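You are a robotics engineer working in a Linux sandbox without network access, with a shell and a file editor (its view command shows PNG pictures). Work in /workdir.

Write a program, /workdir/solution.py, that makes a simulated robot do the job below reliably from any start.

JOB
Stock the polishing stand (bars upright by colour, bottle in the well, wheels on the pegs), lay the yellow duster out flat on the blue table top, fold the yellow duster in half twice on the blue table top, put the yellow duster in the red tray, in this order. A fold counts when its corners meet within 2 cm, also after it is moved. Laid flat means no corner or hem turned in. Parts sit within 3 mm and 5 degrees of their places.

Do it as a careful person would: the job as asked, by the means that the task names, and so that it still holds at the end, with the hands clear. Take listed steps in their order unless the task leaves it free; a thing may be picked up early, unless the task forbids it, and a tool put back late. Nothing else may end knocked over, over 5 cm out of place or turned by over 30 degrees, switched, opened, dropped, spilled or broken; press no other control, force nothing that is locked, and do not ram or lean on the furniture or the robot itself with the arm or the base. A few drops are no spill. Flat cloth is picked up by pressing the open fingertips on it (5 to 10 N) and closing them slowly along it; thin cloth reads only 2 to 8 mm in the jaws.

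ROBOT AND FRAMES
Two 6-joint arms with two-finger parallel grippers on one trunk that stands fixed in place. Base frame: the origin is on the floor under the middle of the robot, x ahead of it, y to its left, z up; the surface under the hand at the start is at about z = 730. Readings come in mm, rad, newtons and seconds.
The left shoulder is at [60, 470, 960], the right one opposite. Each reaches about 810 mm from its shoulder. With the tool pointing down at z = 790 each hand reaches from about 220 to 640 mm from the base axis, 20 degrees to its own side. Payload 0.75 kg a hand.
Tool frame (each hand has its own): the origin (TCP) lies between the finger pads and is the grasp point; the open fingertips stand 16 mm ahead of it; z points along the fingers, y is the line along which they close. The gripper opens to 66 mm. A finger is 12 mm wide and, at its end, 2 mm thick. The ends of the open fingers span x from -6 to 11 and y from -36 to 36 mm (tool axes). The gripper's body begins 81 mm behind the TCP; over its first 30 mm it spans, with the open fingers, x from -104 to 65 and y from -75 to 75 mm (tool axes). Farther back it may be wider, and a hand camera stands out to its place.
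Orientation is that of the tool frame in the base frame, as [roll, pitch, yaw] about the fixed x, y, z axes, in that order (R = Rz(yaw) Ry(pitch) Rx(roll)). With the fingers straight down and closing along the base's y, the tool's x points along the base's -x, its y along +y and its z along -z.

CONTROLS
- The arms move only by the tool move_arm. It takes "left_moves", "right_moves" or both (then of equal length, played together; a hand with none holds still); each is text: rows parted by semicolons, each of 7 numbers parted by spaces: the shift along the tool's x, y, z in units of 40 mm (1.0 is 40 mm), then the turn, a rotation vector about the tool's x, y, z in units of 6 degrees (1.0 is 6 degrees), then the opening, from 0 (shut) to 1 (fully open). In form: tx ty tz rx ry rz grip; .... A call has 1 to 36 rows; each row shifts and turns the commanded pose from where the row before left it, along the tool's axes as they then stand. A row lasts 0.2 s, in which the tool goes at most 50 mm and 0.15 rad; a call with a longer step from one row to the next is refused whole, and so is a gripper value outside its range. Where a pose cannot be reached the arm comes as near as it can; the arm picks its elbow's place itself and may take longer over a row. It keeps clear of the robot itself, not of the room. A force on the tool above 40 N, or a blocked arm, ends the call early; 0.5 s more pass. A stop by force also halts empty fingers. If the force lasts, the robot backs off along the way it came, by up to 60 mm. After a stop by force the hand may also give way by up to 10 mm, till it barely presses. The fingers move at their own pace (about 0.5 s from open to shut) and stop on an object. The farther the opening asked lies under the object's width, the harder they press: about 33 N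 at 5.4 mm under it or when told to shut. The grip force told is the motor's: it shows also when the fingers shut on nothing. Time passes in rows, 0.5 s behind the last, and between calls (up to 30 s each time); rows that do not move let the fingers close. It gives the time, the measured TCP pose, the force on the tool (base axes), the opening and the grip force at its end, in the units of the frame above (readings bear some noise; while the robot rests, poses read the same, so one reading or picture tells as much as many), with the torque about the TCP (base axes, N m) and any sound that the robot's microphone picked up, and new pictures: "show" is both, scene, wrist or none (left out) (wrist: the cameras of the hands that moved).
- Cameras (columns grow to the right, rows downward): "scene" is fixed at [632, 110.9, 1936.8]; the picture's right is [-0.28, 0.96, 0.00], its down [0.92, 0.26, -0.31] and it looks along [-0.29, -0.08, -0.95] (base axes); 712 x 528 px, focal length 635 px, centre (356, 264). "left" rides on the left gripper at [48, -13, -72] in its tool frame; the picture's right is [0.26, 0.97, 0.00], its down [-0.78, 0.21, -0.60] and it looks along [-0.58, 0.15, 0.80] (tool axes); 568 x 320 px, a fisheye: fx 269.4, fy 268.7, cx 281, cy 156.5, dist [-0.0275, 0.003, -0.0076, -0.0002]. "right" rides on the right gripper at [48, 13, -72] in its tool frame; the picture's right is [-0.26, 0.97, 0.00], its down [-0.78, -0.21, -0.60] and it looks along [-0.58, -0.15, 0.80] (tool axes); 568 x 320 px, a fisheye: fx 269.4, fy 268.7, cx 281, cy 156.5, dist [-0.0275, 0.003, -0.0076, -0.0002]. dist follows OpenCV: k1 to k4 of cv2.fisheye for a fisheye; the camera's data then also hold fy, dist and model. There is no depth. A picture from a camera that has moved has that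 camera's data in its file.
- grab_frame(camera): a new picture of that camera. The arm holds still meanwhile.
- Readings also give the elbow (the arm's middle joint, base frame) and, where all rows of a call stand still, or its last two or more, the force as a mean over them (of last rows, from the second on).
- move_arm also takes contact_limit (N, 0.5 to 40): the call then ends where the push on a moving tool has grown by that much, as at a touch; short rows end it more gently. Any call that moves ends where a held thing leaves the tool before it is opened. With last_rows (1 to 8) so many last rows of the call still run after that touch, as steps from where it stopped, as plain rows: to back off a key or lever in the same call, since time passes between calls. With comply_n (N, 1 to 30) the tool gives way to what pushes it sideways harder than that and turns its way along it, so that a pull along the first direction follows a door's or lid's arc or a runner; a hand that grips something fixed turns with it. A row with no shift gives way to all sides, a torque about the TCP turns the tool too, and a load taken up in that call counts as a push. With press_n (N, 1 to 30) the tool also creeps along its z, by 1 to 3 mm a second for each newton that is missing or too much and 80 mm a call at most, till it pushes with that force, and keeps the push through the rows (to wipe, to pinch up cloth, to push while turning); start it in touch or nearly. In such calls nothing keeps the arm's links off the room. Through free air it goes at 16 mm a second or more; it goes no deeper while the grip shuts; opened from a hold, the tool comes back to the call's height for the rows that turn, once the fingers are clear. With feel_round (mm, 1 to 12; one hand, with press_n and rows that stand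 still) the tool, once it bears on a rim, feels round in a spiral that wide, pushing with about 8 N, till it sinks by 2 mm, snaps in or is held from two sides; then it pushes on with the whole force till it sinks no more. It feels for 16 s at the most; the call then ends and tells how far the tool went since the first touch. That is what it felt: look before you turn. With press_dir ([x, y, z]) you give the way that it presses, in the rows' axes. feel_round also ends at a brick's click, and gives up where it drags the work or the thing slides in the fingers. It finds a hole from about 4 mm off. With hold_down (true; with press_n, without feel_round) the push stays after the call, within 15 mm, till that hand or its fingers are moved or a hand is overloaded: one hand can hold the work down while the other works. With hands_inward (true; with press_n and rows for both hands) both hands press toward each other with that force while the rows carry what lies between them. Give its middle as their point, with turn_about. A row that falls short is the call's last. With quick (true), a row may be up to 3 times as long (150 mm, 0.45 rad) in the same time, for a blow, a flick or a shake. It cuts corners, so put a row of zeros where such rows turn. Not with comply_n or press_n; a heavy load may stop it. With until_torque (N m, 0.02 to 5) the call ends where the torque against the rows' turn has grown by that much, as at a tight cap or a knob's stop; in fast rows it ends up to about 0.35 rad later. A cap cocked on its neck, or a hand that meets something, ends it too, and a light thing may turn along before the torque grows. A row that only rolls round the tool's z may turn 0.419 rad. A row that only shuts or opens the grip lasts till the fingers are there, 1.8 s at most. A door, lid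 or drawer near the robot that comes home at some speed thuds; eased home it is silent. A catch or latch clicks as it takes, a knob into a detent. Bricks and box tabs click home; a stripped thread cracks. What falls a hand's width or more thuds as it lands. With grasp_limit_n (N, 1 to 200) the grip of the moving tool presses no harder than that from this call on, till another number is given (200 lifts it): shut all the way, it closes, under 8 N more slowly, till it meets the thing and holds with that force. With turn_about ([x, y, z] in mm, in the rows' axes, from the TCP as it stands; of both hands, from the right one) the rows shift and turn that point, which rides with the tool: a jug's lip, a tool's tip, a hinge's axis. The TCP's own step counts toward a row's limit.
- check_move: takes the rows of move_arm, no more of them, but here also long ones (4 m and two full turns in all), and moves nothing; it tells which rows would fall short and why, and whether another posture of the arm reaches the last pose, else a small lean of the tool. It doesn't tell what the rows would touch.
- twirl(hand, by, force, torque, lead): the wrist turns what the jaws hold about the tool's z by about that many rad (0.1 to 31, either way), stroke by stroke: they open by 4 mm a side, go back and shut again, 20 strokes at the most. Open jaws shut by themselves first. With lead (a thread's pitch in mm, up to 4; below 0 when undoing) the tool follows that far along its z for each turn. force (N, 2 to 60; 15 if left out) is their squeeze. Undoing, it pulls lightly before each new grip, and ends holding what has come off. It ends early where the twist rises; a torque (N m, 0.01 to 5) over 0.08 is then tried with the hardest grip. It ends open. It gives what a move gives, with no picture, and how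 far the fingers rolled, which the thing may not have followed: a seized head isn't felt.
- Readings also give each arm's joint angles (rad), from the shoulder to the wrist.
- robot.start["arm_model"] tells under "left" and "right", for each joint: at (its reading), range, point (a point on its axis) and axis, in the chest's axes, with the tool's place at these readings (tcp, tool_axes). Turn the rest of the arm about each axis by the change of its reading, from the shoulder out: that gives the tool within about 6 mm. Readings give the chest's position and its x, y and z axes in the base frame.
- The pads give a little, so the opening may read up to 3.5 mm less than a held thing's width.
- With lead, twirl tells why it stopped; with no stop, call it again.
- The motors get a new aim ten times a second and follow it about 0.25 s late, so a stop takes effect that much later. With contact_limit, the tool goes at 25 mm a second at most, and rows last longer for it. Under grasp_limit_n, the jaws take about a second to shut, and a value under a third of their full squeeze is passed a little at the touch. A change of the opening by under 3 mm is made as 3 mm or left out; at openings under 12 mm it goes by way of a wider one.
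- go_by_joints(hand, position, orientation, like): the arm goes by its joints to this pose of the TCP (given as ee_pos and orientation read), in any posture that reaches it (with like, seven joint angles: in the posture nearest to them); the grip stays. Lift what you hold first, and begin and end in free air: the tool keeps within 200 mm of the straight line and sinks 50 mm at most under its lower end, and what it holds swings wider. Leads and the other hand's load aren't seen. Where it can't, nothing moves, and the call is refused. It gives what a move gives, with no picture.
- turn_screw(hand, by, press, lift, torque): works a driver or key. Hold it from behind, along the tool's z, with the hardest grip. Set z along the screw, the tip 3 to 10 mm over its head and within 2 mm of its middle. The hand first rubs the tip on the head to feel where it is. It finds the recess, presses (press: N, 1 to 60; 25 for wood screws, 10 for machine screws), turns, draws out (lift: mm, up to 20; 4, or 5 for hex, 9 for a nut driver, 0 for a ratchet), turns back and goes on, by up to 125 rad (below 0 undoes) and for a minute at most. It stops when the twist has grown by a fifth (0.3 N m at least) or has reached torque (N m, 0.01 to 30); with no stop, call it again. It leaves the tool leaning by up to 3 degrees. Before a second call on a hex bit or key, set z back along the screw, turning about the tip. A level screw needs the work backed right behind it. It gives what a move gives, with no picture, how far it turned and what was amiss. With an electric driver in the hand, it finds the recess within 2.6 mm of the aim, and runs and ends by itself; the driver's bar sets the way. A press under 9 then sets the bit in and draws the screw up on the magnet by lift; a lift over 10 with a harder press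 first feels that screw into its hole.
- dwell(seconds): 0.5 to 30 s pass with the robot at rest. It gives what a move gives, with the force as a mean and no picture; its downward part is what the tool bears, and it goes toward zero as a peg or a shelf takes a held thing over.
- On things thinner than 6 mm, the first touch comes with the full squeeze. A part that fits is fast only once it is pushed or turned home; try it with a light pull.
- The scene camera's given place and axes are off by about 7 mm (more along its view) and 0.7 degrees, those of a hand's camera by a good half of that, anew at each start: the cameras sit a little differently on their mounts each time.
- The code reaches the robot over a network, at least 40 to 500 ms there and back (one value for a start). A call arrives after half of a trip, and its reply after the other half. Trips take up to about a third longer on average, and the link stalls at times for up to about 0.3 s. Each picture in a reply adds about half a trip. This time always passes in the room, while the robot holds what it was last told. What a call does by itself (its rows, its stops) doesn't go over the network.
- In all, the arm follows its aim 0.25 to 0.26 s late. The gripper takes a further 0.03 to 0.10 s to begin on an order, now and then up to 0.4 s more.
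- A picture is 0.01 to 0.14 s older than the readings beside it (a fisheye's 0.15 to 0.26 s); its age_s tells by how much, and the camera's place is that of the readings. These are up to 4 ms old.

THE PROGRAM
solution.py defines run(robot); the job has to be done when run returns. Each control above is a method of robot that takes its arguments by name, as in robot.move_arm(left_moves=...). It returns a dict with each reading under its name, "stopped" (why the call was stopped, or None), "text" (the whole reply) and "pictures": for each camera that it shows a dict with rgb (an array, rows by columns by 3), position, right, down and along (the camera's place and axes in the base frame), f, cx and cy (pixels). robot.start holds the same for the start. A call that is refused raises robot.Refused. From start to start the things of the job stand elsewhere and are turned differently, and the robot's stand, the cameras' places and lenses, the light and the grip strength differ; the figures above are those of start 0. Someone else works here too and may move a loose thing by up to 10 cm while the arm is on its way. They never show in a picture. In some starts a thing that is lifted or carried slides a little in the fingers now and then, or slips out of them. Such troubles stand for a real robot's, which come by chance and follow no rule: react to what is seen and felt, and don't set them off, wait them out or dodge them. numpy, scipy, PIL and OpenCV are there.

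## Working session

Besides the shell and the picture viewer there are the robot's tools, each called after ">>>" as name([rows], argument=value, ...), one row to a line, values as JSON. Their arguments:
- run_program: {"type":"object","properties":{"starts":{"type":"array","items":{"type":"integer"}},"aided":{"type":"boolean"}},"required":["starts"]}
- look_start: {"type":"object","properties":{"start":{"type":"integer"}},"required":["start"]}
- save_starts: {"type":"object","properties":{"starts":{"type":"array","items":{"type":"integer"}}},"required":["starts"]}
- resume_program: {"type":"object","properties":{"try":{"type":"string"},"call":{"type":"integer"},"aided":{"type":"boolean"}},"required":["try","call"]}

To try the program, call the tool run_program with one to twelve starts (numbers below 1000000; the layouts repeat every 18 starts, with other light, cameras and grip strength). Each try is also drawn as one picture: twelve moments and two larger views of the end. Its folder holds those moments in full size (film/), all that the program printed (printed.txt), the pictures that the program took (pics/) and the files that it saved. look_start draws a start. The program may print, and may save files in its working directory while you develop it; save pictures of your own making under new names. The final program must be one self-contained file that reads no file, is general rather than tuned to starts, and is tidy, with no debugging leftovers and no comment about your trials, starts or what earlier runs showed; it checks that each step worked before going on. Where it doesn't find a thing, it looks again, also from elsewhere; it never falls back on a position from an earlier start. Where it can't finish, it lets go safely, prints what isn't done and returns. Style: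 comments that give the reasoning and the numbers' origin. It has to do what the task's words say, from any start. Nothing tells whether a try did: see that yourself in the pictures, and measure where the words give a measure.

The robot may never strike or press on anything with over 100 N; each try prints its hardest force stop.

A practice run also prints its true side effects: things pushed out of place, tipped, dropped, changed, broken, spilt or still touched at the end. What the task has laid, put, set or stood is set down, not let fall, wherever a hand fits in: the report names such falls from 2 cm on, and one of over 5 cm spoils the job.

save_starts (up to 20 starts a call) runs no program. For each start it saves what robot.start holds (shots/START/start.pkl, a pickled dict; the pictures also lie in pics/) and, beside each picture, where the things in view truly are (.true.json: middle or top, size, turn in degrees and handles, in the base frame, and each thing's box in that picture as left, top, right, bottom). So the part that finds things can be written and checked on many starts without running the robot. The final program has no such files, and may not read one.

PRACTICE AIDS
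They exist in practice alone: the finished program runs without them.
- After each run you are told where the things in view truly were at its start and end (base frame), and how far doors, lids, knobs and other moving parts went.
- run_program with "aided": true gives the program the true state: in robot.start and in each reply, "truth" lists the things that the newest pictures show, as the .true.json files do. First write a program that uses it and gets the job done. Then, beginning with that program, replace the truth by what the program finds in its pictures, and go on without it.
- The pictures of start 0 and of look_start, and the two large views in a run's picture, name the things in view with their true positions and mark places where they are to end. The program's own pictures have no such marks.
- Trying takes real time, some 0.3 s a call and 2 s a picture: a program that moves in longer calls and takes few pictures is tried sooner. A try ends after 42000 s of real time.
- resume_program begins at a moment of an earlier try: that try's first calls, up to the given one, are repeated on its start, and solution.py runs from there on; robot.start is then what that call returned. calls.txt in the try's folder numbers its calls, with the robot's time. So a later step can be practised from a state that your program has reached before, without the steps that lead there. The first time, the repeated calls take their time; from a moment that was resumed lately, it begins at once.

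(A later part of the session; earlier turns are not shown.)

```bash
cd /workdir && cat src/45_room.py src/55_cloth.py src/60_hands.py src/70_duster.py
```

```text
# ---------------------------------------------------------------- keeping the hand clear

TIP_X = 3.4                             # the middle of the fingertips along the tool's x
FLIGHT = 105.0                          # over the table; the tallest thing, the bottle in its well, is 86


def spaced(*ranges):
    return np.array(list(itertools.product(*(np.linspace(a, b, int((b - a) / 14) + 2) if b > a else [a]
                                             for a, b in ranges))))


# The gripper's body as described, and a box round the camera.
HAND_BODY = np.vstack([spaced((-104, 65), (-75, 75), (-81, -81)), spaced((30, 72), (-34, 34), (-61, -61)),
                       spaced((72, 72), (-34, 34), (-110, -75)), spaced((65, 65), (-75, 75), (-125, -95)),
                       spaced((-104, -104), (-40, 40), (-125, -95)), spaced((45, 45), (-40, 40), (-200, -140))])


def hand_points(width):
    """Points on the hand in the tool frame. The fingers widen and thicken from their tips on."""
    fingers = [(x, side * (width / 2 + out), TIP - up) for up in range(0, 76, 6) for side in (-1, 1)
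               for x in (-1.4 - 0.19 * up, 8.2 + 0.15 * up) for out in (0.0, 2 + 0.6 * up)]
    return np.vstack([fingers, HAND_BODY])


class Columns:
    """Obstacles as upright columns: (pose, half sizes, rounding, top over the table) each."""

    def __init__(self, columns):
        self.middles = np.array([pose.p[:2] for pose, *_ in columns])
        self.turns = np.exp(-1j * np.array([pose.yaw for pose, *_ in columns]))
        self.halves, self.radii, self.tops = (np.array([column[k] for column in columns], float) for k in (1, 2, 3))

    def clearance(self, points):
        local = ((points[:, None, :2] - self.middles) @ (1, 1j)) * self.turns
        dx, dy = np.abs(local.real) - self.halves[:, 0], np.abs(local.imag) - self.halves[:, 1]
        aside = np.hypot(dx.clip(0), dy.clip(0)) + np.maximum(dx, dy).clip(None, 0) - self.radii
        over = points[:, 2:] - TABLE_Z - self.tops
        return (np.hypot(aside.clip(0), over.clip(0)) + np.maximum(aside, over).clip(None, 0)).min()


class Pilot(Finder):
    """Moves the hands between the things."""

    def obstacles(self, but=None):
        stand = self.stand
        columns = [(on_table(PLATFORM_X - 500, 0), (500, 590), 0, PLATFORM_Z - TABLE_Z),
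                   (self.table * Pose((TABLE_HALF[0] + 470, 0, 0)), (500, 2000), 0, 2000),    # the wall's rails
                   (stand * Pose((np.mean(RACK[:2]), np.mean(RACK[2:]), 0)),
                    (np.ptp(RACK[:2]) / 2, np.ptp(RACK[2:]) / 2), 0, RACK_TOP),
                   (stand * Pose((*WELL, 0)), (0, 0), WELL_RADIUS, RACK_TOP)]
        columns += [(stand * Pose((*peg, 0)), (0, 0), 5, PEG_TOP) for peg in PEGS]
        columns += [(self.tray * Pose(R=rot_z(k * np.pi / 2)) * Pose((TRAY_HALF - 3, 0, 0)), (3, TRAY_HALF), 0, TRAY_RIM)
                    for k in range(4)]
        for part in self.loose + self.seated:
            if part is but:
                continue
            top = part.points[:, 2].max() - TABLE_Z
            if part.upright and part.kind != "bar":
                columns.append((part.pose, (0, 0), SHAPES[part.kind][:, 0].max(), top))
            else:
                (x, y), size, angle = cv2.minAreaRect(part.points[:, :2].astype(np.float32))
                columns.append((on_table(x, y, angle * DEG), np.divide(size, 2), 0, top))
        return Columns(columns)

    def fly(self, arm, goal, load=np.zeros((0, 3)), opening=None, but=None):
        """Swing to a goal, by the lowest arc that keeps the hand and its load (tool frame) clear."""
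        columns, here = self.obstacles(but), arm.pose
        points = np.vstack([hand_points(max(arm.width, opening or 0)), load])
        enough = min(15.0, columns.clearance(here(points)) - 3, columns.clearance(goal(points)) - 3)
        ways = []
        for height in (0, FLIGHT + 10, FLIGHT + 50, FLIGHT + 100):
            a, b = (pose.raised(max(0.0, TABLE_Z + height - pose(points)[:, 2].min())) for pose in (here, goal))
            path = (line(here, a) if a.p[2] > here.p[2] else []) + arm.swing(b, a)
            path += line(b, goal) if b.p[2] > goal.p[2] else []
            ways.append((min(columns.clearance(pose(points)) for pose in path), path))
            if ways[-1][0] > enough:
                break
        return self.play({arm: max(ways, key=lambda way: way[0])[1]}, None if opening is None else {arm: opening})
# ---------------------------------------------------------------- seeing the duster

SIDE = 292.0                            # of the square duster, measured in pictures of it lying flat
STEP = 2.0


def cross(a, b):
    return a[..., 0] * b[..., 1] - a[..., 1] * b[..., 0]


class Corner:
    """A point of the outline with the directions of the two borders that leave it."""

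    def __init__(self, point, legs, bow):
        self.point, self.legs, self.bow = point, legs, bow
        self.inward = unit(legs[0] + legs[1])
        self.angle = np.arccos(np.clip(legs[0] @ legs[1], -1, 1))

    @property
    def square(self):
        """Like the duster's own corner when it lies flat: straight hems at a right angle."""
        return abs(self.angle - np.pi / 2) < 13 * DEG and self.bow < 2.5

    def inside(self, depth):
        return self.point + depth * self.inward


class Cloth:
    """The duster's outline on the table, counterclockwise, with a point every STEP mm."""

    def __init__(self, view, blob, height):
        self.view = view
        contours = cv2.findContours(blob.astype(np.uint8), cv2.RETR_EXTERNAL, cv2.CHAIN_APPROX_NONE)[0]
        pixels = gaussian_filter1d(max(contours, key=len)[:, 0].astype(float), 1.0, axis=0, mode="wrap")
        pixels = self.on_edge(pixels)
        points = view.lift(pixels, height)[:, :2]
        if cross(points, np.roll(points, -1, 0)).sum() < 0:
            points = points[::-1]
        along = np.r_[0, np.cumsum(norm(points - np.roll(points, -1, 0)))]
        self.outline = np.array([np.interp(np.arange(0, along[-1], STEP), along[:-1], axis) for axis in points.T]).T
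        self.area = cross(points, np.roll(points, -1, 0)).sum() / 2
        self.middle = view.lift(mask_pixels(blob).mean(0), height)[:2]
        pixels = view.project(np.c_[self.outline, np.full(len(self.outline), TABLE_Z + height)])
        columns, rows = np.rint(pixels).astype(int).T
        self.free = view.shows(pixels) & grown(view.clear, -3)[rows.clip(0, blob.shape[0] - 1),
                                                               columns.clip(0, blob.shape[1] - 1)]

    def on_edge(self, pixels):
        """Move border pixels to where the colour is half way from yellow to its surroundings."""
        along = unit(np.roll(pixels, -2, 0) - np.roll(pixels, 2, 0))
        normals, offsets = np.c_[-along[:, 1], along[:, 0]], np.arange(-3, 3.1, 0.5)
        yellow = self.view.colours(pixels[:, None] + offsets[:, None] * normals[:, None]) @ (1.0, 0.3, -1.0)
        change = np.diff(yellow, axis=1) ** 2
        shift = change @ (offsets[1:] - 0.25) / (change.sum(1) + 1e-6)
        return pixels + gaussian_filter1d(shift, 1.0, mode="wrap")[:, None] * normals

    def corners(self):
        """The outline's convex bends, sharpest first."""
        points, span = self.outline, int(30 / STEP)
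        back, ahead = unit(np.roll(points, span, 0) - points), unit(np.roll(points, -span, 0) - points)
        angles = np.arctan2(cross(ahead, back), np.sum(ahead * back, 1)) % (2 * np.pi)
        found = []
        for k in np.argsort(angles):
            around = np.arange(k - span, k + span + 1) % len(points)
            if angles[k] > 140 * DEG or angles[around].min() < angles[k] or not self.free[around[5:-5]].all():
                continue
            lines, bow = [], 0.0
            for side in (1, -1):
                leg = (k + side * np.arange(int(8 / STEP), int(60 / STEP))) % len(points)
                leg = points[leg[self.free[leg]]] if self.free[leg].sum() > 8 else points[leg]
                axes = np.linalg.svd(leg - leg.mean(0))[2]
                lines.append((leg.mean(0), axes[0] * np.sign(axes[0] @ (leg.mean(0) - points[k]))))
                bow = max(bow, np.abs((leg - leg.mean(0)) @ axes[1]).max())
            (a, u), (b, v) = lines
            meet = a + u * cross(b - a, v) / (cross(u, v) + 1e-9)
            blunt = norm(meet - points[k])
            found.append(Corner(meet if blunt < 8 else points[k], (u, v), max(bow, blunt / 3)))
        return found

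    def rectangle(self):
        """Corners of the rectangle along whose sides most of the outline runs, counterclockwise."""
        points = self.outline[self.free]
        (x, y), size, angle = cv2.minAreaRect(points.astype(np.float32))

        def misses(v):
            local = np.abs((points - v[:2]) @ rot_z(v[2])[:2, :2])
            return (local - v[3:]).max(1)

        v = least_squares(misses, [x, y, angle * DEG, size[0] / 2, size[1] / 2], loss="cauchy",
                          f_scale=2.0, x_scale=[1, 1, 0.01, 1, 1]).x
        return v[:2] + (v[3:] * [(1, 1), (-1, 1), (-1, -1), (1, -1)]) @ rot_z(v[2])[:2, :2].T

    def shortfall(self, corners):
        """How far the outline stays from the worst of these corners."""
        return max(norm(self.outline - corner).min() for corner in corners)


def sides_of(corners):
    return norm(corners - np.roll(corners, -1, 0))


def cloth_in(view, height=2.0):
    """The duster as a picture shows it, taken to lie so high over the table; None if it doesn't show."""
    found = blobs(grown(grown(view.painted("yellow"), 2), -2), 300)
    return Cloth(view, found[0], height) if found else None
# ---------------------------------------------------------------- pinching and carrying cloth

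PINCH = np.array([TIP_X, 0.0, TIP])     # where the fingertips meet, in the tool frame
SPAN = 36.0                             # the opening with which a pinch begins
CARRY_LEANS = np.arange(-24, 76, 3) * DEG


def tips_at(point, heading, lean):
    R = hand_turn(heading, lean)
    return Pose(point - R @ PINCH, R)


def tips(arm):
    return arm.pose(PINCH)


def holding(arm):
    return 0.8 < arm.width < 16         # empty jaws read 0, a pinch of the duster 2 and more


def bearing(arm, point):
    """The heading from the shoulder to a point: leaning this way lengthens the reach most."""
    return np.arctan2(point[1] - arm.shoulder[1], point[0] - arm.shoulder[0])


def attitude(pose):
    """Heading and lean, as hand_turn takes them."""
    heading = np.arctan2(-pose.R[0, 1], pose.R[1, 1])
    return heading, np.arctan2(pose.R[:, 2] @ rot_z(heading)[:, 0], -pose.R[2, 2])


class Pincher(Stocker):

    def carried(self, arm, points, heading=None):
        """Poses that take the fingertips through the points. The hand ends turned to `heading`, or else
        in line with the arm, and it leans as little as its reach and the things around it allow."""
        first, lean = attitude(arm.pose)
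        last = 0.0 if heading is None else wrap(heading - bearing(arm, points[-1]))
        offs = np.linspace(wrap(first - bearing(arm, tips(arm))), last, len(points) + 1)[1:]
        columns, body = self.obstacles(), hand_points(8)
        change = np.abs(CARRY_LEANS - CARRY_LEANS[:, None])
        change += 99 * (change > 7 * DEG)
        totals, options, choices = 9 * np.abs(CARRY_LEANS - lean), [], []
        for point, off in zip(points, offs):
            poses = [tips_at(point, bearing(arm, point) + off, lean) for lean in CARRY_LEANS]
            costs = 0.3 * np.abs(CARRY_LEANS) + [100 * max(0.0, 0.05 - arm.room(pose))
                                                 + 0.3 * max(0.0, 15 - columns.clearance(pose(body))) for pose in poses]
            options.append(poses)
            choices.append((totals + change).argmin(1))
            totals = (totals + change).min(1) + costs
        path, k = [], totals.argmin()
        for poses, choice in zip(options[::-1], choices[::-1]):
            path.insert(0, poses[k])
            k = choice[k]
        gap, room = min(columns.clearance(pose(body)) for pose in path), min(arm.room(pose) for pose in path)
        if gap < 8 or room < 0: note("CARRY TIGHT", arm.name, gap, room)
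        return path

    def carry(self, ways, speed=22.0, headings=None):
        """Take the fingertips along {arm: way points}; the hands pass their way points together."""
        ways = {arm: np.array([tips(arm), *points]) for arm, points in ways.items()}
        lengths = np.r_[0, np.cumsum(np.max([norm(np.diff(way, axis=0)) for way in ways.values()], 0) + 1e-3)]
        marks = lengths[-1] * eased(lengths[-1] / speed)
        self.play({arm: self.carried(arm, np.array([np.interp(marks, lengths, axis) for axis in way.T]).T,
                                     (headings or {}).get(arm)) for arm, way in ways.items()})

    def pinch_pose(self, arm, spot, heading=None, give=np.pi):
        """The best pose for pinching at a spot, within `give` of a heading either way round; or None."""
        columns, points, point = self.obstacles(), hand_points(SPAN), at(spot, 0)
        best = None, -np.inf
        for off, lean in itertools.product(np.arange(-90, 91, 10) * DEG, np.arange(-25, 46, 5) * DEG):
            yaw = bearing(arm, point) + off
            miss = 0.0 if heading is None else abs(wrap(yaw - heading, np.pi))
            pose = tips_at(point, yaw, lean)
            if miss > give or min(arm.room(pose), arm.room(hovering(pose, 75))) < 0.02:
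                continue
            gap = min(columns.clearance(way(points)) for way in (pose, hovering(pose, 75)))
            merit = min(gap, 20) / 20 - 2 * abs(lean) - miss - 0.25 * abs(off)
            if gap > 4 and merit > best[1]:
                best = pose, merit
        return best[0]

    def pinch(self, arm, pose, shift=np.zeros(3), SPAN=SPAN, force=6):
        """Press the open fingertips on the table at a pose and close them, going by `shift` meanwhile."""
        self.fly(arm, hovering(pose, 75), opening=SPAN)
        self.go(arm, hovering(pose, 18), speed=15)
        self.play({arm: [pose.raised(9)]})
        self.press(arm, force, 8)
        here = arm.pose
        note("pressed", arm.name, here.p - pose.p, arm.force, "lean", attitude(pose)[1] / DEG)
        widths = np.r_[np.linspace(SPAN, 13, int(SPAN / 6) - 1)[1:], 0, 0]       # the jaws take no small steps under 12 mm
        self.play({arm: [here.moved((1 - width / SPAN) * shift) for width in widths]}, {arm: widths}, pressing=True,
                  press_n=force, press_dir=list(arm.aim_R.T @ -UP), grasp_limit_n=200)
        note("pinched", arm.name, arm.pose.p - pose.p, arm.force, arm.width)
        return holding(arm)

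    def let_go(self, *arms):
        self.hold_still({arm: 24.0 for arm in arms}, 2)
        self.play({arm: line(arm.pose, hovering(arm.pose, FLIGHT), 15) for arm in arms})

    def tauten(self):
        """Draw the left hand away from the right till the cloth pulls. Returns how far apart they are."""
        arm = self.left
        for _ in range(3):
            apart = tips(arm) - tips(self.right)
            self.hold_still({arm: 0}, 10, press_n=4, press_dir=list(arm.aim_R.T @ unit(apart)))
            note("tauten", norm(apart), norm(tips(arm) - tips(self.right)), arm.force)
            if norm(tips(arm) - tips(self.right)) < norm(apart) + 18 or not (holding(arm) and holding(self.right)):
                break
        return norm(tips(arm) - tips(self.right))
# ---------------------------------------------------------------- spreading the duster

GRAB = 27.0                             # corners are pinched this far in from their points


class Spreader(Pincher):

    @property
    def bed(self):
        """The middle of the duster's place: between stand and tray, as near as platform and table allow."""
        near = max(PLATFORM_X + 78, self.table.p[0] - TABLE_HALF[0] + 25)
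        stand = self.stand(box_points(*STAND_BOX))[:, 1].max()
        tray = self.tray(TRAY)[:, 1].min()
        # The right arm is the one that runs out of reach when the table stands far to the left.
        return np.array([near + SIDE / 2, np.clip(60.0, stand + SIDE / 2 + 25, (stand + tray) / 2)])

    def duster(self, height=2.0):
        for _ in range(3):
            view = self.look()
            cloth = cloth_in(view, height)
            if cloth:
                self.find_tray(view)
                return cloth
        raise Failed("the duster was not found")

    def both(self, middle, across, apart, *stations):
        """Way points for both hands, `apart` along `across`; a station is (ahead of `middle`, height)."""
        ahead = np.array([across[1], -across[0]])
        return {arm: [at(middle + side * apart / 2 * across + step * ahead, height) for step, height in stations]
                for arm, side in ((self.left, 1), (self.right, -1))}

    def hoist(self, middle, across, step, height):
        """Lift what both hands hold till it hangs taut. Returns how far apart they are, 0 if one lost it."""
        apart = norm(tips(self.left) - tips(self.right))
        ways = self.both(middle, across, apart, (step, height))
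        self.carry({arm: [(2 * tips(arm) + way[0]) / 3 + height / 4 * UP, way[0]] for arm, way in ways.items()})
        apart = self.tauten() if holding(self.left) and holding(self.right) else 0.0
        return apart if holding(self.left) and holding(self.right) else 0.0

    def trail(self):
        """Let the duster hang from the left hand and lay it down trailing. What hung lowest, one of its
        own corners, then lies flat at the far end. Returns that end."""
        x, y = self.bed
        start = np.array([x - 60, min(y - 150, -10.0)])
        self.carry({self.left: [tips(self.left) + 130 * UP, at(start, SIDE * np.sqrt(2) + 10)]})
        if not holding(self.left):
            return None
        self.hold_still({self.left: 0}, 3)
        cloth_truth(self, "hung!")
        self.carry({self.left: [at(start + (50, 365), 70)]})
        cloth = self.duster()
        return max(cloth.corners(), key=lambda corner: norm(corner.point - tips(self.left)[:2]), default=None)

    def take_any(self, cloth):
        """Get the duster into the left hand, by what looks most like one of its own corners."""
        ends = sorted(cloth.corners(), key=lambda corner: abs(corner.angle - np.pi / 2) / (10 * DEG) + corner.bow / 2)
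        spots = [end.inside(GRAB) for end in ends] + [cloth.middle]
        for arm, spot in itertools.product(self.arms, spots):
            pose = self.pinch_pose(arm, spot)
            if pose:
                if self.pinch(arm, pose) and arm is self.right:
                    self.carry({arm: [tips(arm) + 250 * UP, at(self.bed, 250), at(self.bed - (60, 60), 20)]})
                return holding(self.left)
        raise Failed("the duster lies out of reach")

    def take_diagonal(self):
        """Get one of the duster's own corners into the right hand, across from what the left one holds."""
        for _ in range(3):
            end = self.trail()
            cloth_truth(self, "trailed")
            if not end or not holding(self.left):
                return False
            length = norm(end.point - tips(self.left)[:2])
            note("END", end.point, end.angle / DEG, end.bow, length)
            pose = self.pinch_pose(self.right, end.inside(GRAB))
            if pose and length > 0.95 * SIDE:
                return self.pinch(self.right, pose)
            self.carry({self.left: [at(tips(self.left), 20)]})
            self.let_go(self.left)
            pose = self.pinch_pose(self.left, end.inside(GRAB))
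            if not pose or not self.pinch(self.left, pose):
                return False
        return False

    def take_neighbour(self):
        """Lay the duster down from its diagonal, and move the left hand to a corner next to the right one's.

        It hangs like a tent. Laid down forward, the front flap goes under and the back one lies flat.
        """
        across, middle = rot_z(-35 * DEG)[:2, 1], self.bed + (35, -5)
        apart = self.hoist(middle, across, -130, 235)
        cloth_truth(self, "tent")
        if not apart:
            return False
        self.carry(self.both(middle, across, apart - 15, (-130, 235), (-125, 135), (0, 25)))
        self.let_go(self.left)
        self.park(self.left)
        held = tips(self.right)[:2]

        def doubt(corner):
            to_hand = held - corner.point
            return (abs(norm(to_hand) - (SIDE - GRAB / 1.4)) / 25 + abs(corner.angle - np.pi / 2) / (20 * DEG)
                    + np.arccos(min(1.0, max(leg @ unit(to_hand) for leg in corner.legs))) / (20 * DEG))

        corners = sorted(self.duster().corners(), key=doubt)
        cloth_truth(self, "triangle")
        for corner in corners:
            note("APEX", corner.point, corner.angle / DEG, corner.bow, doubt(corner))
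            pose = self.pinch_pose(self.left, corner.inside(GRAB))
            if pose and doubt(corner) < 3.5 and holding(self.right):
                return self.pinch(self.left, pose)
        return False

    def take_hem(self, cloth):
        """Pinch both ends of a hem that lies stretched out. None if no such hem is in reach."""
        hems = []
        for a, b in itertools.permutations([corner for corner in cloth.corners() if corner.square], 2):
            way = unit(a.point - b.point)
            straight = min(max(leg @ way for leg in b.legs), max(-leg @ way for leg in a.legs)) > np.cos(15 * DEG)
            if straight and abs(norm(a.point - b.point) - SIDE) < 25 and way[1] > 0.3:
                poses = self.pinch_pose(self.left, a.inside(GRAB)), self.pinch_pose(self.right, b.inside(GRAB))
                if all(poses):
                    hems.append((way[1] - a.bow / 10 - b.bow / 10, poses))
        if not hems:
            return None
        return all(self.pinch(arm, pose) for arm, pose in zip(self.arms, max(hems, key=lambda hem: hem[0])[1]))

    def lay_out(self):
        """Let the duster hang from two corners and lay it on its place, from the near edge to the far one.

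        The lower hem is first swept along the table, so that it trails and can't turn under.
        """
        across, edge = np.array([0.0, 1.0]), SIDE / 2
        apart = self.hoist(self.bed, across, -edge - 35, SIDE + 20)
        cloth_truth(self, "sheet")
        if apart:
            self.carry(self.both(self.bed, across, apart - 10, (-edge - 40, SIDE - 5), (-edge + 25, SIDE - 50),
                                 (edge - 60, 35), (edge - 28, 9)), speed=18)
            cloth_truth(self, "laid")

    def release(self):
        """Put down whatever the hands hold, and take them out of the picture."""
        high = [arm for arm in self.arms if holding(arm) and tips(arm)[2] > TABLE_Z + 32]
        if high:
            self.carry({arm: [at(self.bed + (0, 100 * np.sign(arm.shoulder[1])), 20)] for arm in high})
        shut = [arm for arm in self.arms if arm.width < 16]
        if shut:
            self.let_go(*shut)
        self.park()

    def spread(self):
        """Lay the duster out flat. Returns its corners."""
        hem_tries = 0
        for _ in range(5):
            cloth = self.duster()
            corners = cloth.rectangle()
            cloth_truth(self, "SPREAD?")
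            note("RECT", np.round(corners).tolist(), sides_of(corners), cloth.shortfall(corners), cloth.area ** .5)
            checkpoint(self)
            if np.abs(sides_of(corners) - SIDE).max() < 10 and cloth.shortfall(corners) < 8:
                return corners
            taken = self.take_hem(cloth) if hem_tries < 2 else None
            hem_tries = 0 if taken is None else hem_tries + 1
            if taken is None:
                taken = self.take_any(cloth) and self.take_diagonal() and self.take_neighbour()
            if taken:
                self.lay_out()
            self.release()
        raise Failed("the duster is not laid out flat")
```

```bash
cd /workdir && cat dev/debug.py dev/exp.py dev/main_e2.py dev/main_e3.py b.sh; cat dev/main_d4.py dev/main_e1.py
```

```text
import pickle, time, traceback
np.set_printoptions(suppress=True, precision=1, linewidth=220)
_OUT = open('out.txt', 'w')
_STATE = {'n': 0, 't': 0, 'log': [], 'w0': time.time()}
def note(*words):
    print('[%d %.0fs %.0fw]' % (_STATE['n'], _STATE['t'], time.time() - _STATE['w0']), *[('%.2f' % w if isinstance(w, float) else w) for w in words], file=_OUT, flush=True)
class Spy:
    def __init__(s, robot): s.r = robot; s.start = robot.start; s.Refused = robot.Refused; s.truth = robot.start.get('truth')
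    def __getattr__(s, name):
        def call(**k):
            r = getattr(s.r, name)(**k); _STATE['n'] += 1; _STATE['t'] = r.get('time', _STATE['t'])
            if r.get('truth'): s.truth = r['truth']
            s.last = r
            if r.get('stopped'): note('STOP', r['stopped'][:70])
            ex = [l for l in r['text'].split('\n') if not l.startswith(('time', 'left_', 'right_', 'chest', 'left joints', 'right joints', 'taken', 'stopped'))]
            if ex: note('TEXT', ' / '.join(ex)[:200])
            return r
        return call
_look = World.look
def _spy_look(self, arm=None):
    v = _look(self, arm)
    d = dict(rgb=v.rgb.astype(np.uint8), lens=v.lens.__dict__, p=v.pose.p, R=v.pose.R, clear=np.packbits(v.clear), ref=v.reference, name=arm.name if arm else 'scene',
             truth=getattr(self.robot, 'truth', None), hands={a.name: (a.pose.p, a.pose.R, a.width) for a in self.arms}, given={k: self.given[k] + self.errors[k] for k in ('stand', 'table') if k in self.given})
    pickle.dump(d, open('v%03d.pkl' % _STATE['n'], 'wb'))
    v.number = _STATE['n']
    return v
World.look = _spy_look
def save_world(w, f='world.pkl'):
    pickle.dump(dict(errors=w.errors, given={k: (v.p, v.R) if isinstance(v, Pose) else v for k, v in w.given.items()}, refs=w.references), open(f, 'wb'))
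class _P(pickle.Pickler):
    def persistent_id(s, o):
        if isinstance(o, Pose): return ('Pose', o.p, o.R)
        if isinstance(o, Part): return ('Part', o.colour, o.pose.p, o.pose.R)
        if isinstance(o, Arm): return ('Arm', o.name)
        if isinstance(o, (View, Matches, Spy)): return ('none',)
        return None
def checkpoint(w, tag=''):
    note('CHECKPOINT', tag)
    d = {k: v for k, v in w.__dict__.items() if k not in ('robot', 'sightings', 'left', 'right', 'arms')}
    _P(open('ck%03d.pkl' % _STATE['n'], 'wb')).dump(dict(w=d, arms={a.name: a.__dict__ for a in w.arms}, n=_STATE['n'], truth=w.robot.truth))
def restore(cls, robot, path):
    w = cls.__new__(cls); w.robot = Spy(robot); w.left = Arm.__new__(Arm); w.right = Arm.__new__(Arm); w.arms = (w.left, w.right); w.sightings = []
    class U(pickle.Unpickler):
        def persistent_load(s, i): return Pose(i[1], i[2]) if i[0] == 'Pose' else getattr(w, i[1]) if i[0] == 'Arm' else Part(i[1], Pose(i[2], i[3])) if i[0] == 'Part' else None
    d = U(open(path, 'rb')).load(); w.__dict__.update(d['w'])
    for k, v in d['arms'].items(): getattr(w, k).__dict__.update(v)
    _STATE['n'] = d['n']
    if not w.robot.truth: w.robot.truth = d['truth']
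    return w
def resumed(robot):
    """The checkpoint, of those named in dev/resume.txt, that fits the state in which this run begins."""
    if robot.start['time'] < 0.5: return None
    class U(pickle.Unpickler):
        def persistent_load(s, i): return i
    def miss(path):
        d = U(open(path, 'rb')).load()
        return sum(norm(d['arms'][n]['read_pose'][1] - robot.start[n + '_ee_pos']) for n in ('left', 'right'))
    paths = ['/workdir/runs/' + l.strip() for l in open('/workdir/dev/resume.txt') if l.strip()]
    best = min(paths, key=miss); note('resumed', best, miss(best))
    return best
def true(w, name): return [t for t in (w.robot.truth or []) if t['name'] == name]
def cloth_truth(w, tag=''):
    if tag in ('tent', 'sheet', 'laid') or tag.endswith('!'): w.look()
    t = true(w, 'yellow duster')
    if not t: note(tag, 'no cloth truth'); return None
    c = np.array(t[0]['own_corners']); c[:, 2] -= 730
    note(tag, 'CLOTH', c.astype(int).tolist(), 'sides', np.round(norm(c - np.roll(c, -1, 0))).astype(int).tolist(), 'top', t[0]['top_z'] - 730, 'open', t[0].get('lies_open'))
    return c
def lay(w, arms, y, apart, x0, x1, L, headings=None, speed=18, z1=8):
    """hands hang at x0, sweep, end at x1"""
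    d = np.sign(x1 - x0); run = abs(x1 - x0); sweep = run - L + 25
    st = [(8, L + 12), (sweep, L - 35), (sweep + 0.62 * (run - sweep), 0.5 * L), (run - 18, 25), (run, z1)]
    w.carry({arm: [at((x0 + d * s, y + side * apart / 2), h) for s, h in st] for arm, side in arms}, speed=speed, headings=headings)
def iron(w, outs, span=36):
    for arm, out in outs.items():
        w.press(arm, 3, tips(arm)[2] - TABLE_Z - 3)
        here = arm.pose; widths = np.array([13., 20, 27, 34, 40])
        w.play({arm: [here.moved(np.r_[out * k / 2, 0]) for k in widths]}, {arm: widths}, pressing=True, press_n=3, press_dir=list(arm.aim_R.T @ -UP))
        w.go(arm, hovering(arm.pose, FLIGHT), speed=15)
def report(w, tag):
    cloth = w.duster(); c = cloth_truth(w, tag); r = cloth.rectangle()
    note('RECT', np.round(r).tolist(), sides_of(r), cloth.shortfall(r), cloth.area ** .5); checkpoint(w)
    return cloth, c
def near_pair(c):
    k = min(range(4), key=lambda k: c[k, 0] + c[k - 1, 0]); a, b = c[k, :2], c[k - 1, :2]
    a, b = (a, b) if a[1] > b[1] else (b, a); u = unit(a - b); n = np.array([u[1], -u[0]])
    return (a, unit(n - u)), (b, unit(n + u))
def gaps(c):
    return {(i, j): round(norm((c[i] - c[j])[:2])) for i in range(4) for j in range(i) if norm(c[i] - c[j]) < 90}
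def quad(cloth):
    """near-right, near-left, far-left, far-right"""
    r = cloth.rectangle(); pts = [k.point for k in cloth.corners()]
    out = []
    for p in r:
        q = min(pts, key=lambda q: norm(q - p)) if pts else p
        out.append(q if norm(q - p) < 15 else p)
    m = r.mean(0)
    return np.array(sorted(out, key=lambda p: np.arctan2(*(p - m)[::-1]) % (2 * np.pi)))[[2, 1, 0, 3]]
def peek(w, arm, spot, yaw, lean=0., lowest=90):
    pose = w.viewpoint(arm, at(spot, 0), yaw * DEG, lean * DEG, lowest)
    if pose: w.fly(arm, pose, opening=66); return w.look(arm)
def run(robot):
    w = restore(Spreader, robot, resumed(robot))
    try:
        cloth, c = report(w, 'start'); q = quad(cloth); note('quad', q.tolist())
        y = q[:, 1].mean(); arms = ((w.left, 1), (w.right, -1))
        a, b = (q[1] + q[2]) / 2, (q[0] + q[3]) / 2; u = unit(a - b); heads = {}
        for arm, side, p in ((w.left, 1, a), (w.right, -1, b)):
            pose = w.pinch_pose(arm, p - side * 24 * u, np.arctan2(u[1], u[0]), 20 * DEG)
            heads[arm] = attitude(pose)[0]
            w.pinch(arm, pose)
        cloth_truth(w, 'pinched!')
        apart = norm(tips(w.left) - tips(w.right))
        w.carry({arm: [tips(arm) + 150 * UP, at((490, y + side * apart / 2), 160)] for arm, side in arms}, speed=15, headings=heads)
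        cloth_truth(w, 'hung!')
        lay(w, arms, y, apart, 495, 300, 135, heads, speed=15); cloth_truth(w, 'laid')
        w.release()
        cloth, c = report(w, 'fold1'); note(gaps(c)); q = quad(cloth); note('quad', q.tolist())
        a, b = (q[0] + q[1]) / 2, (q[2] + q[3]) / 2; u = unit(b - a); arm = w.left
        pose = w.pinch_pose(arm, (a + b) / 2, np.arctan2(u[1], u[0]), 6 * DEG); heads = {arm: attitude(pose)[0]}
        w.pinch(arm, pose); cloth_truth(w, 'pinched!')
        p = tips(arm)[:2]; v = np.array([-u[1], u[0]])
        w.carry({arm: [at(p, 150), at(p - 60 * v, 160)]}, speed=15, headings=heads); cloth_truth(w, 'hung!')
        L, run_ = 135, 200; sweep = run_ - L + 25
        st = [(8, L + 12), (sweep, L - 35), (sweep + 0.62 * (run_ - sweep), 0.5 * L), (run_ - 18, 25), (run_, 10)]
        w.carry({arm: [at(p + (s - 60) * v, h) for s, h in st]}, speed=15, headings=heads); cloth_truth(w, 'laid')
        w.release()
        cloth, c = report(w, 'fold2'); note(gaps(c))
    except Exception:
        note(traceback.format_exc())
def run(robot):
    w = restore(Spreader, robot, resumed(robot))
    try:
        cloth, c = report(w, 'start'); q = quad(cloth); arm = w.left
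        peek(w, arm, q[3], 0); peek(w, arm, q[3], -70, 25); peek(w, arm, (q[1] + q[2]) / 2, -60, 30)
        u = unit(q[2] - q[1]); v = np.array([-u[1], u[0]])
        pose = w.pinch_pose(arm, (q[1] + q[2]) / 2 - 28 * v, np.arctan2(u[1], u[0]), 6 * DEG); heads = {arm: attitude(pose)[0]}
        w.pinch(arm, pose); cloth_truth(w, 'pinched!'); w.look(arm)
        p = tips(arm)[:2]; end = w.tray.p[:2] + 52 * v; L, run_ = 125, 190
        w.carry({arm: [at(p - 20 * v, 170), at(end - run_ * v, 170)]}, speed=15, headings=heads); cloth_truth(w, 'hung!')
        sweep = run_ - L + 25
        st = [(20, L + 25), (sweep, L - 25), (sweep + 0.62 * (run_ - sweep), 0.55 * L), (run_ - 18, 30), (run_, 16)]
        w.carry({arm: [at(end + (s - run_) * v, h) for s, h in st]}, speed=15, headings=heads); cloth_truth(w, 'laid')
        w.let_go(arm); w.park()
        cloth, c = report(w, 'tray'); note(gaps(c)); q = quad(cloth)
        peek(w, arm, q[3], 0); peek(w, arm, q.mean(0), -60, 30)
    except Exception:
        note(traceback.format_exc())
#!/bin/sh
cat dev/exp.py dev/$1.py > /tmp/main.py && python3 build.py /tmp/main.py
def run(robot):
    path = resumed(robot)
    w = restore(Spreader, robot, path) if path else Spreader(Spy(robot))
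    try:
        if not path:
            w.calibrate(); w.stock(); note('STOCKED'); checkpoint(w)
        note('bed', w.bed)
        w.spread(); note('FLAT')
    except Exception:
        note(traceback.format_exc())
def run(robot):
    w = restore(Spreader, robot, resumed(robot))
    try:
        cloth, c = report(w, 'start')
        y = w.bed[1]; arms = ((w.left, 1), (w.right, -1))
        for grab, span, rel in ((27, 36, 0), (27, 36, 1), (20, 26, 0), (20, 26, 1)):
            note('TRIAL', grab, span, rel)
            heads = {}
            for arm, (p, inward) in zip(w.arms, near_pair(c)):
                pose = w.pinch_pose(arm, p + grab * inward, np.arctan2(inward[1], inward[0]), 20 * DEG)
                heads[arm] = attitude(pose)[0]
                w.pinch(arm, pose, SPAN=span)
            apart = w.hoist(np.array([585., y]), np.array([0., 1]), -20, 300)
            cloth_truth(w, 'sheet')
            if apart:
                lay(w, arms, y, apart - 10, 595, 280, 262, heads); cloth_truth(w, 'laid'); w.look(w.left); w.look(w.right)
                if rel: iron(w, {w.left: unit(np.array([-1., 1])), w.right: unit(np.array([-1., -1]))})
            w.release()
            cloth, c = report(w, 'result')
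    except Exception:
        note(traceback.format_exc())
```

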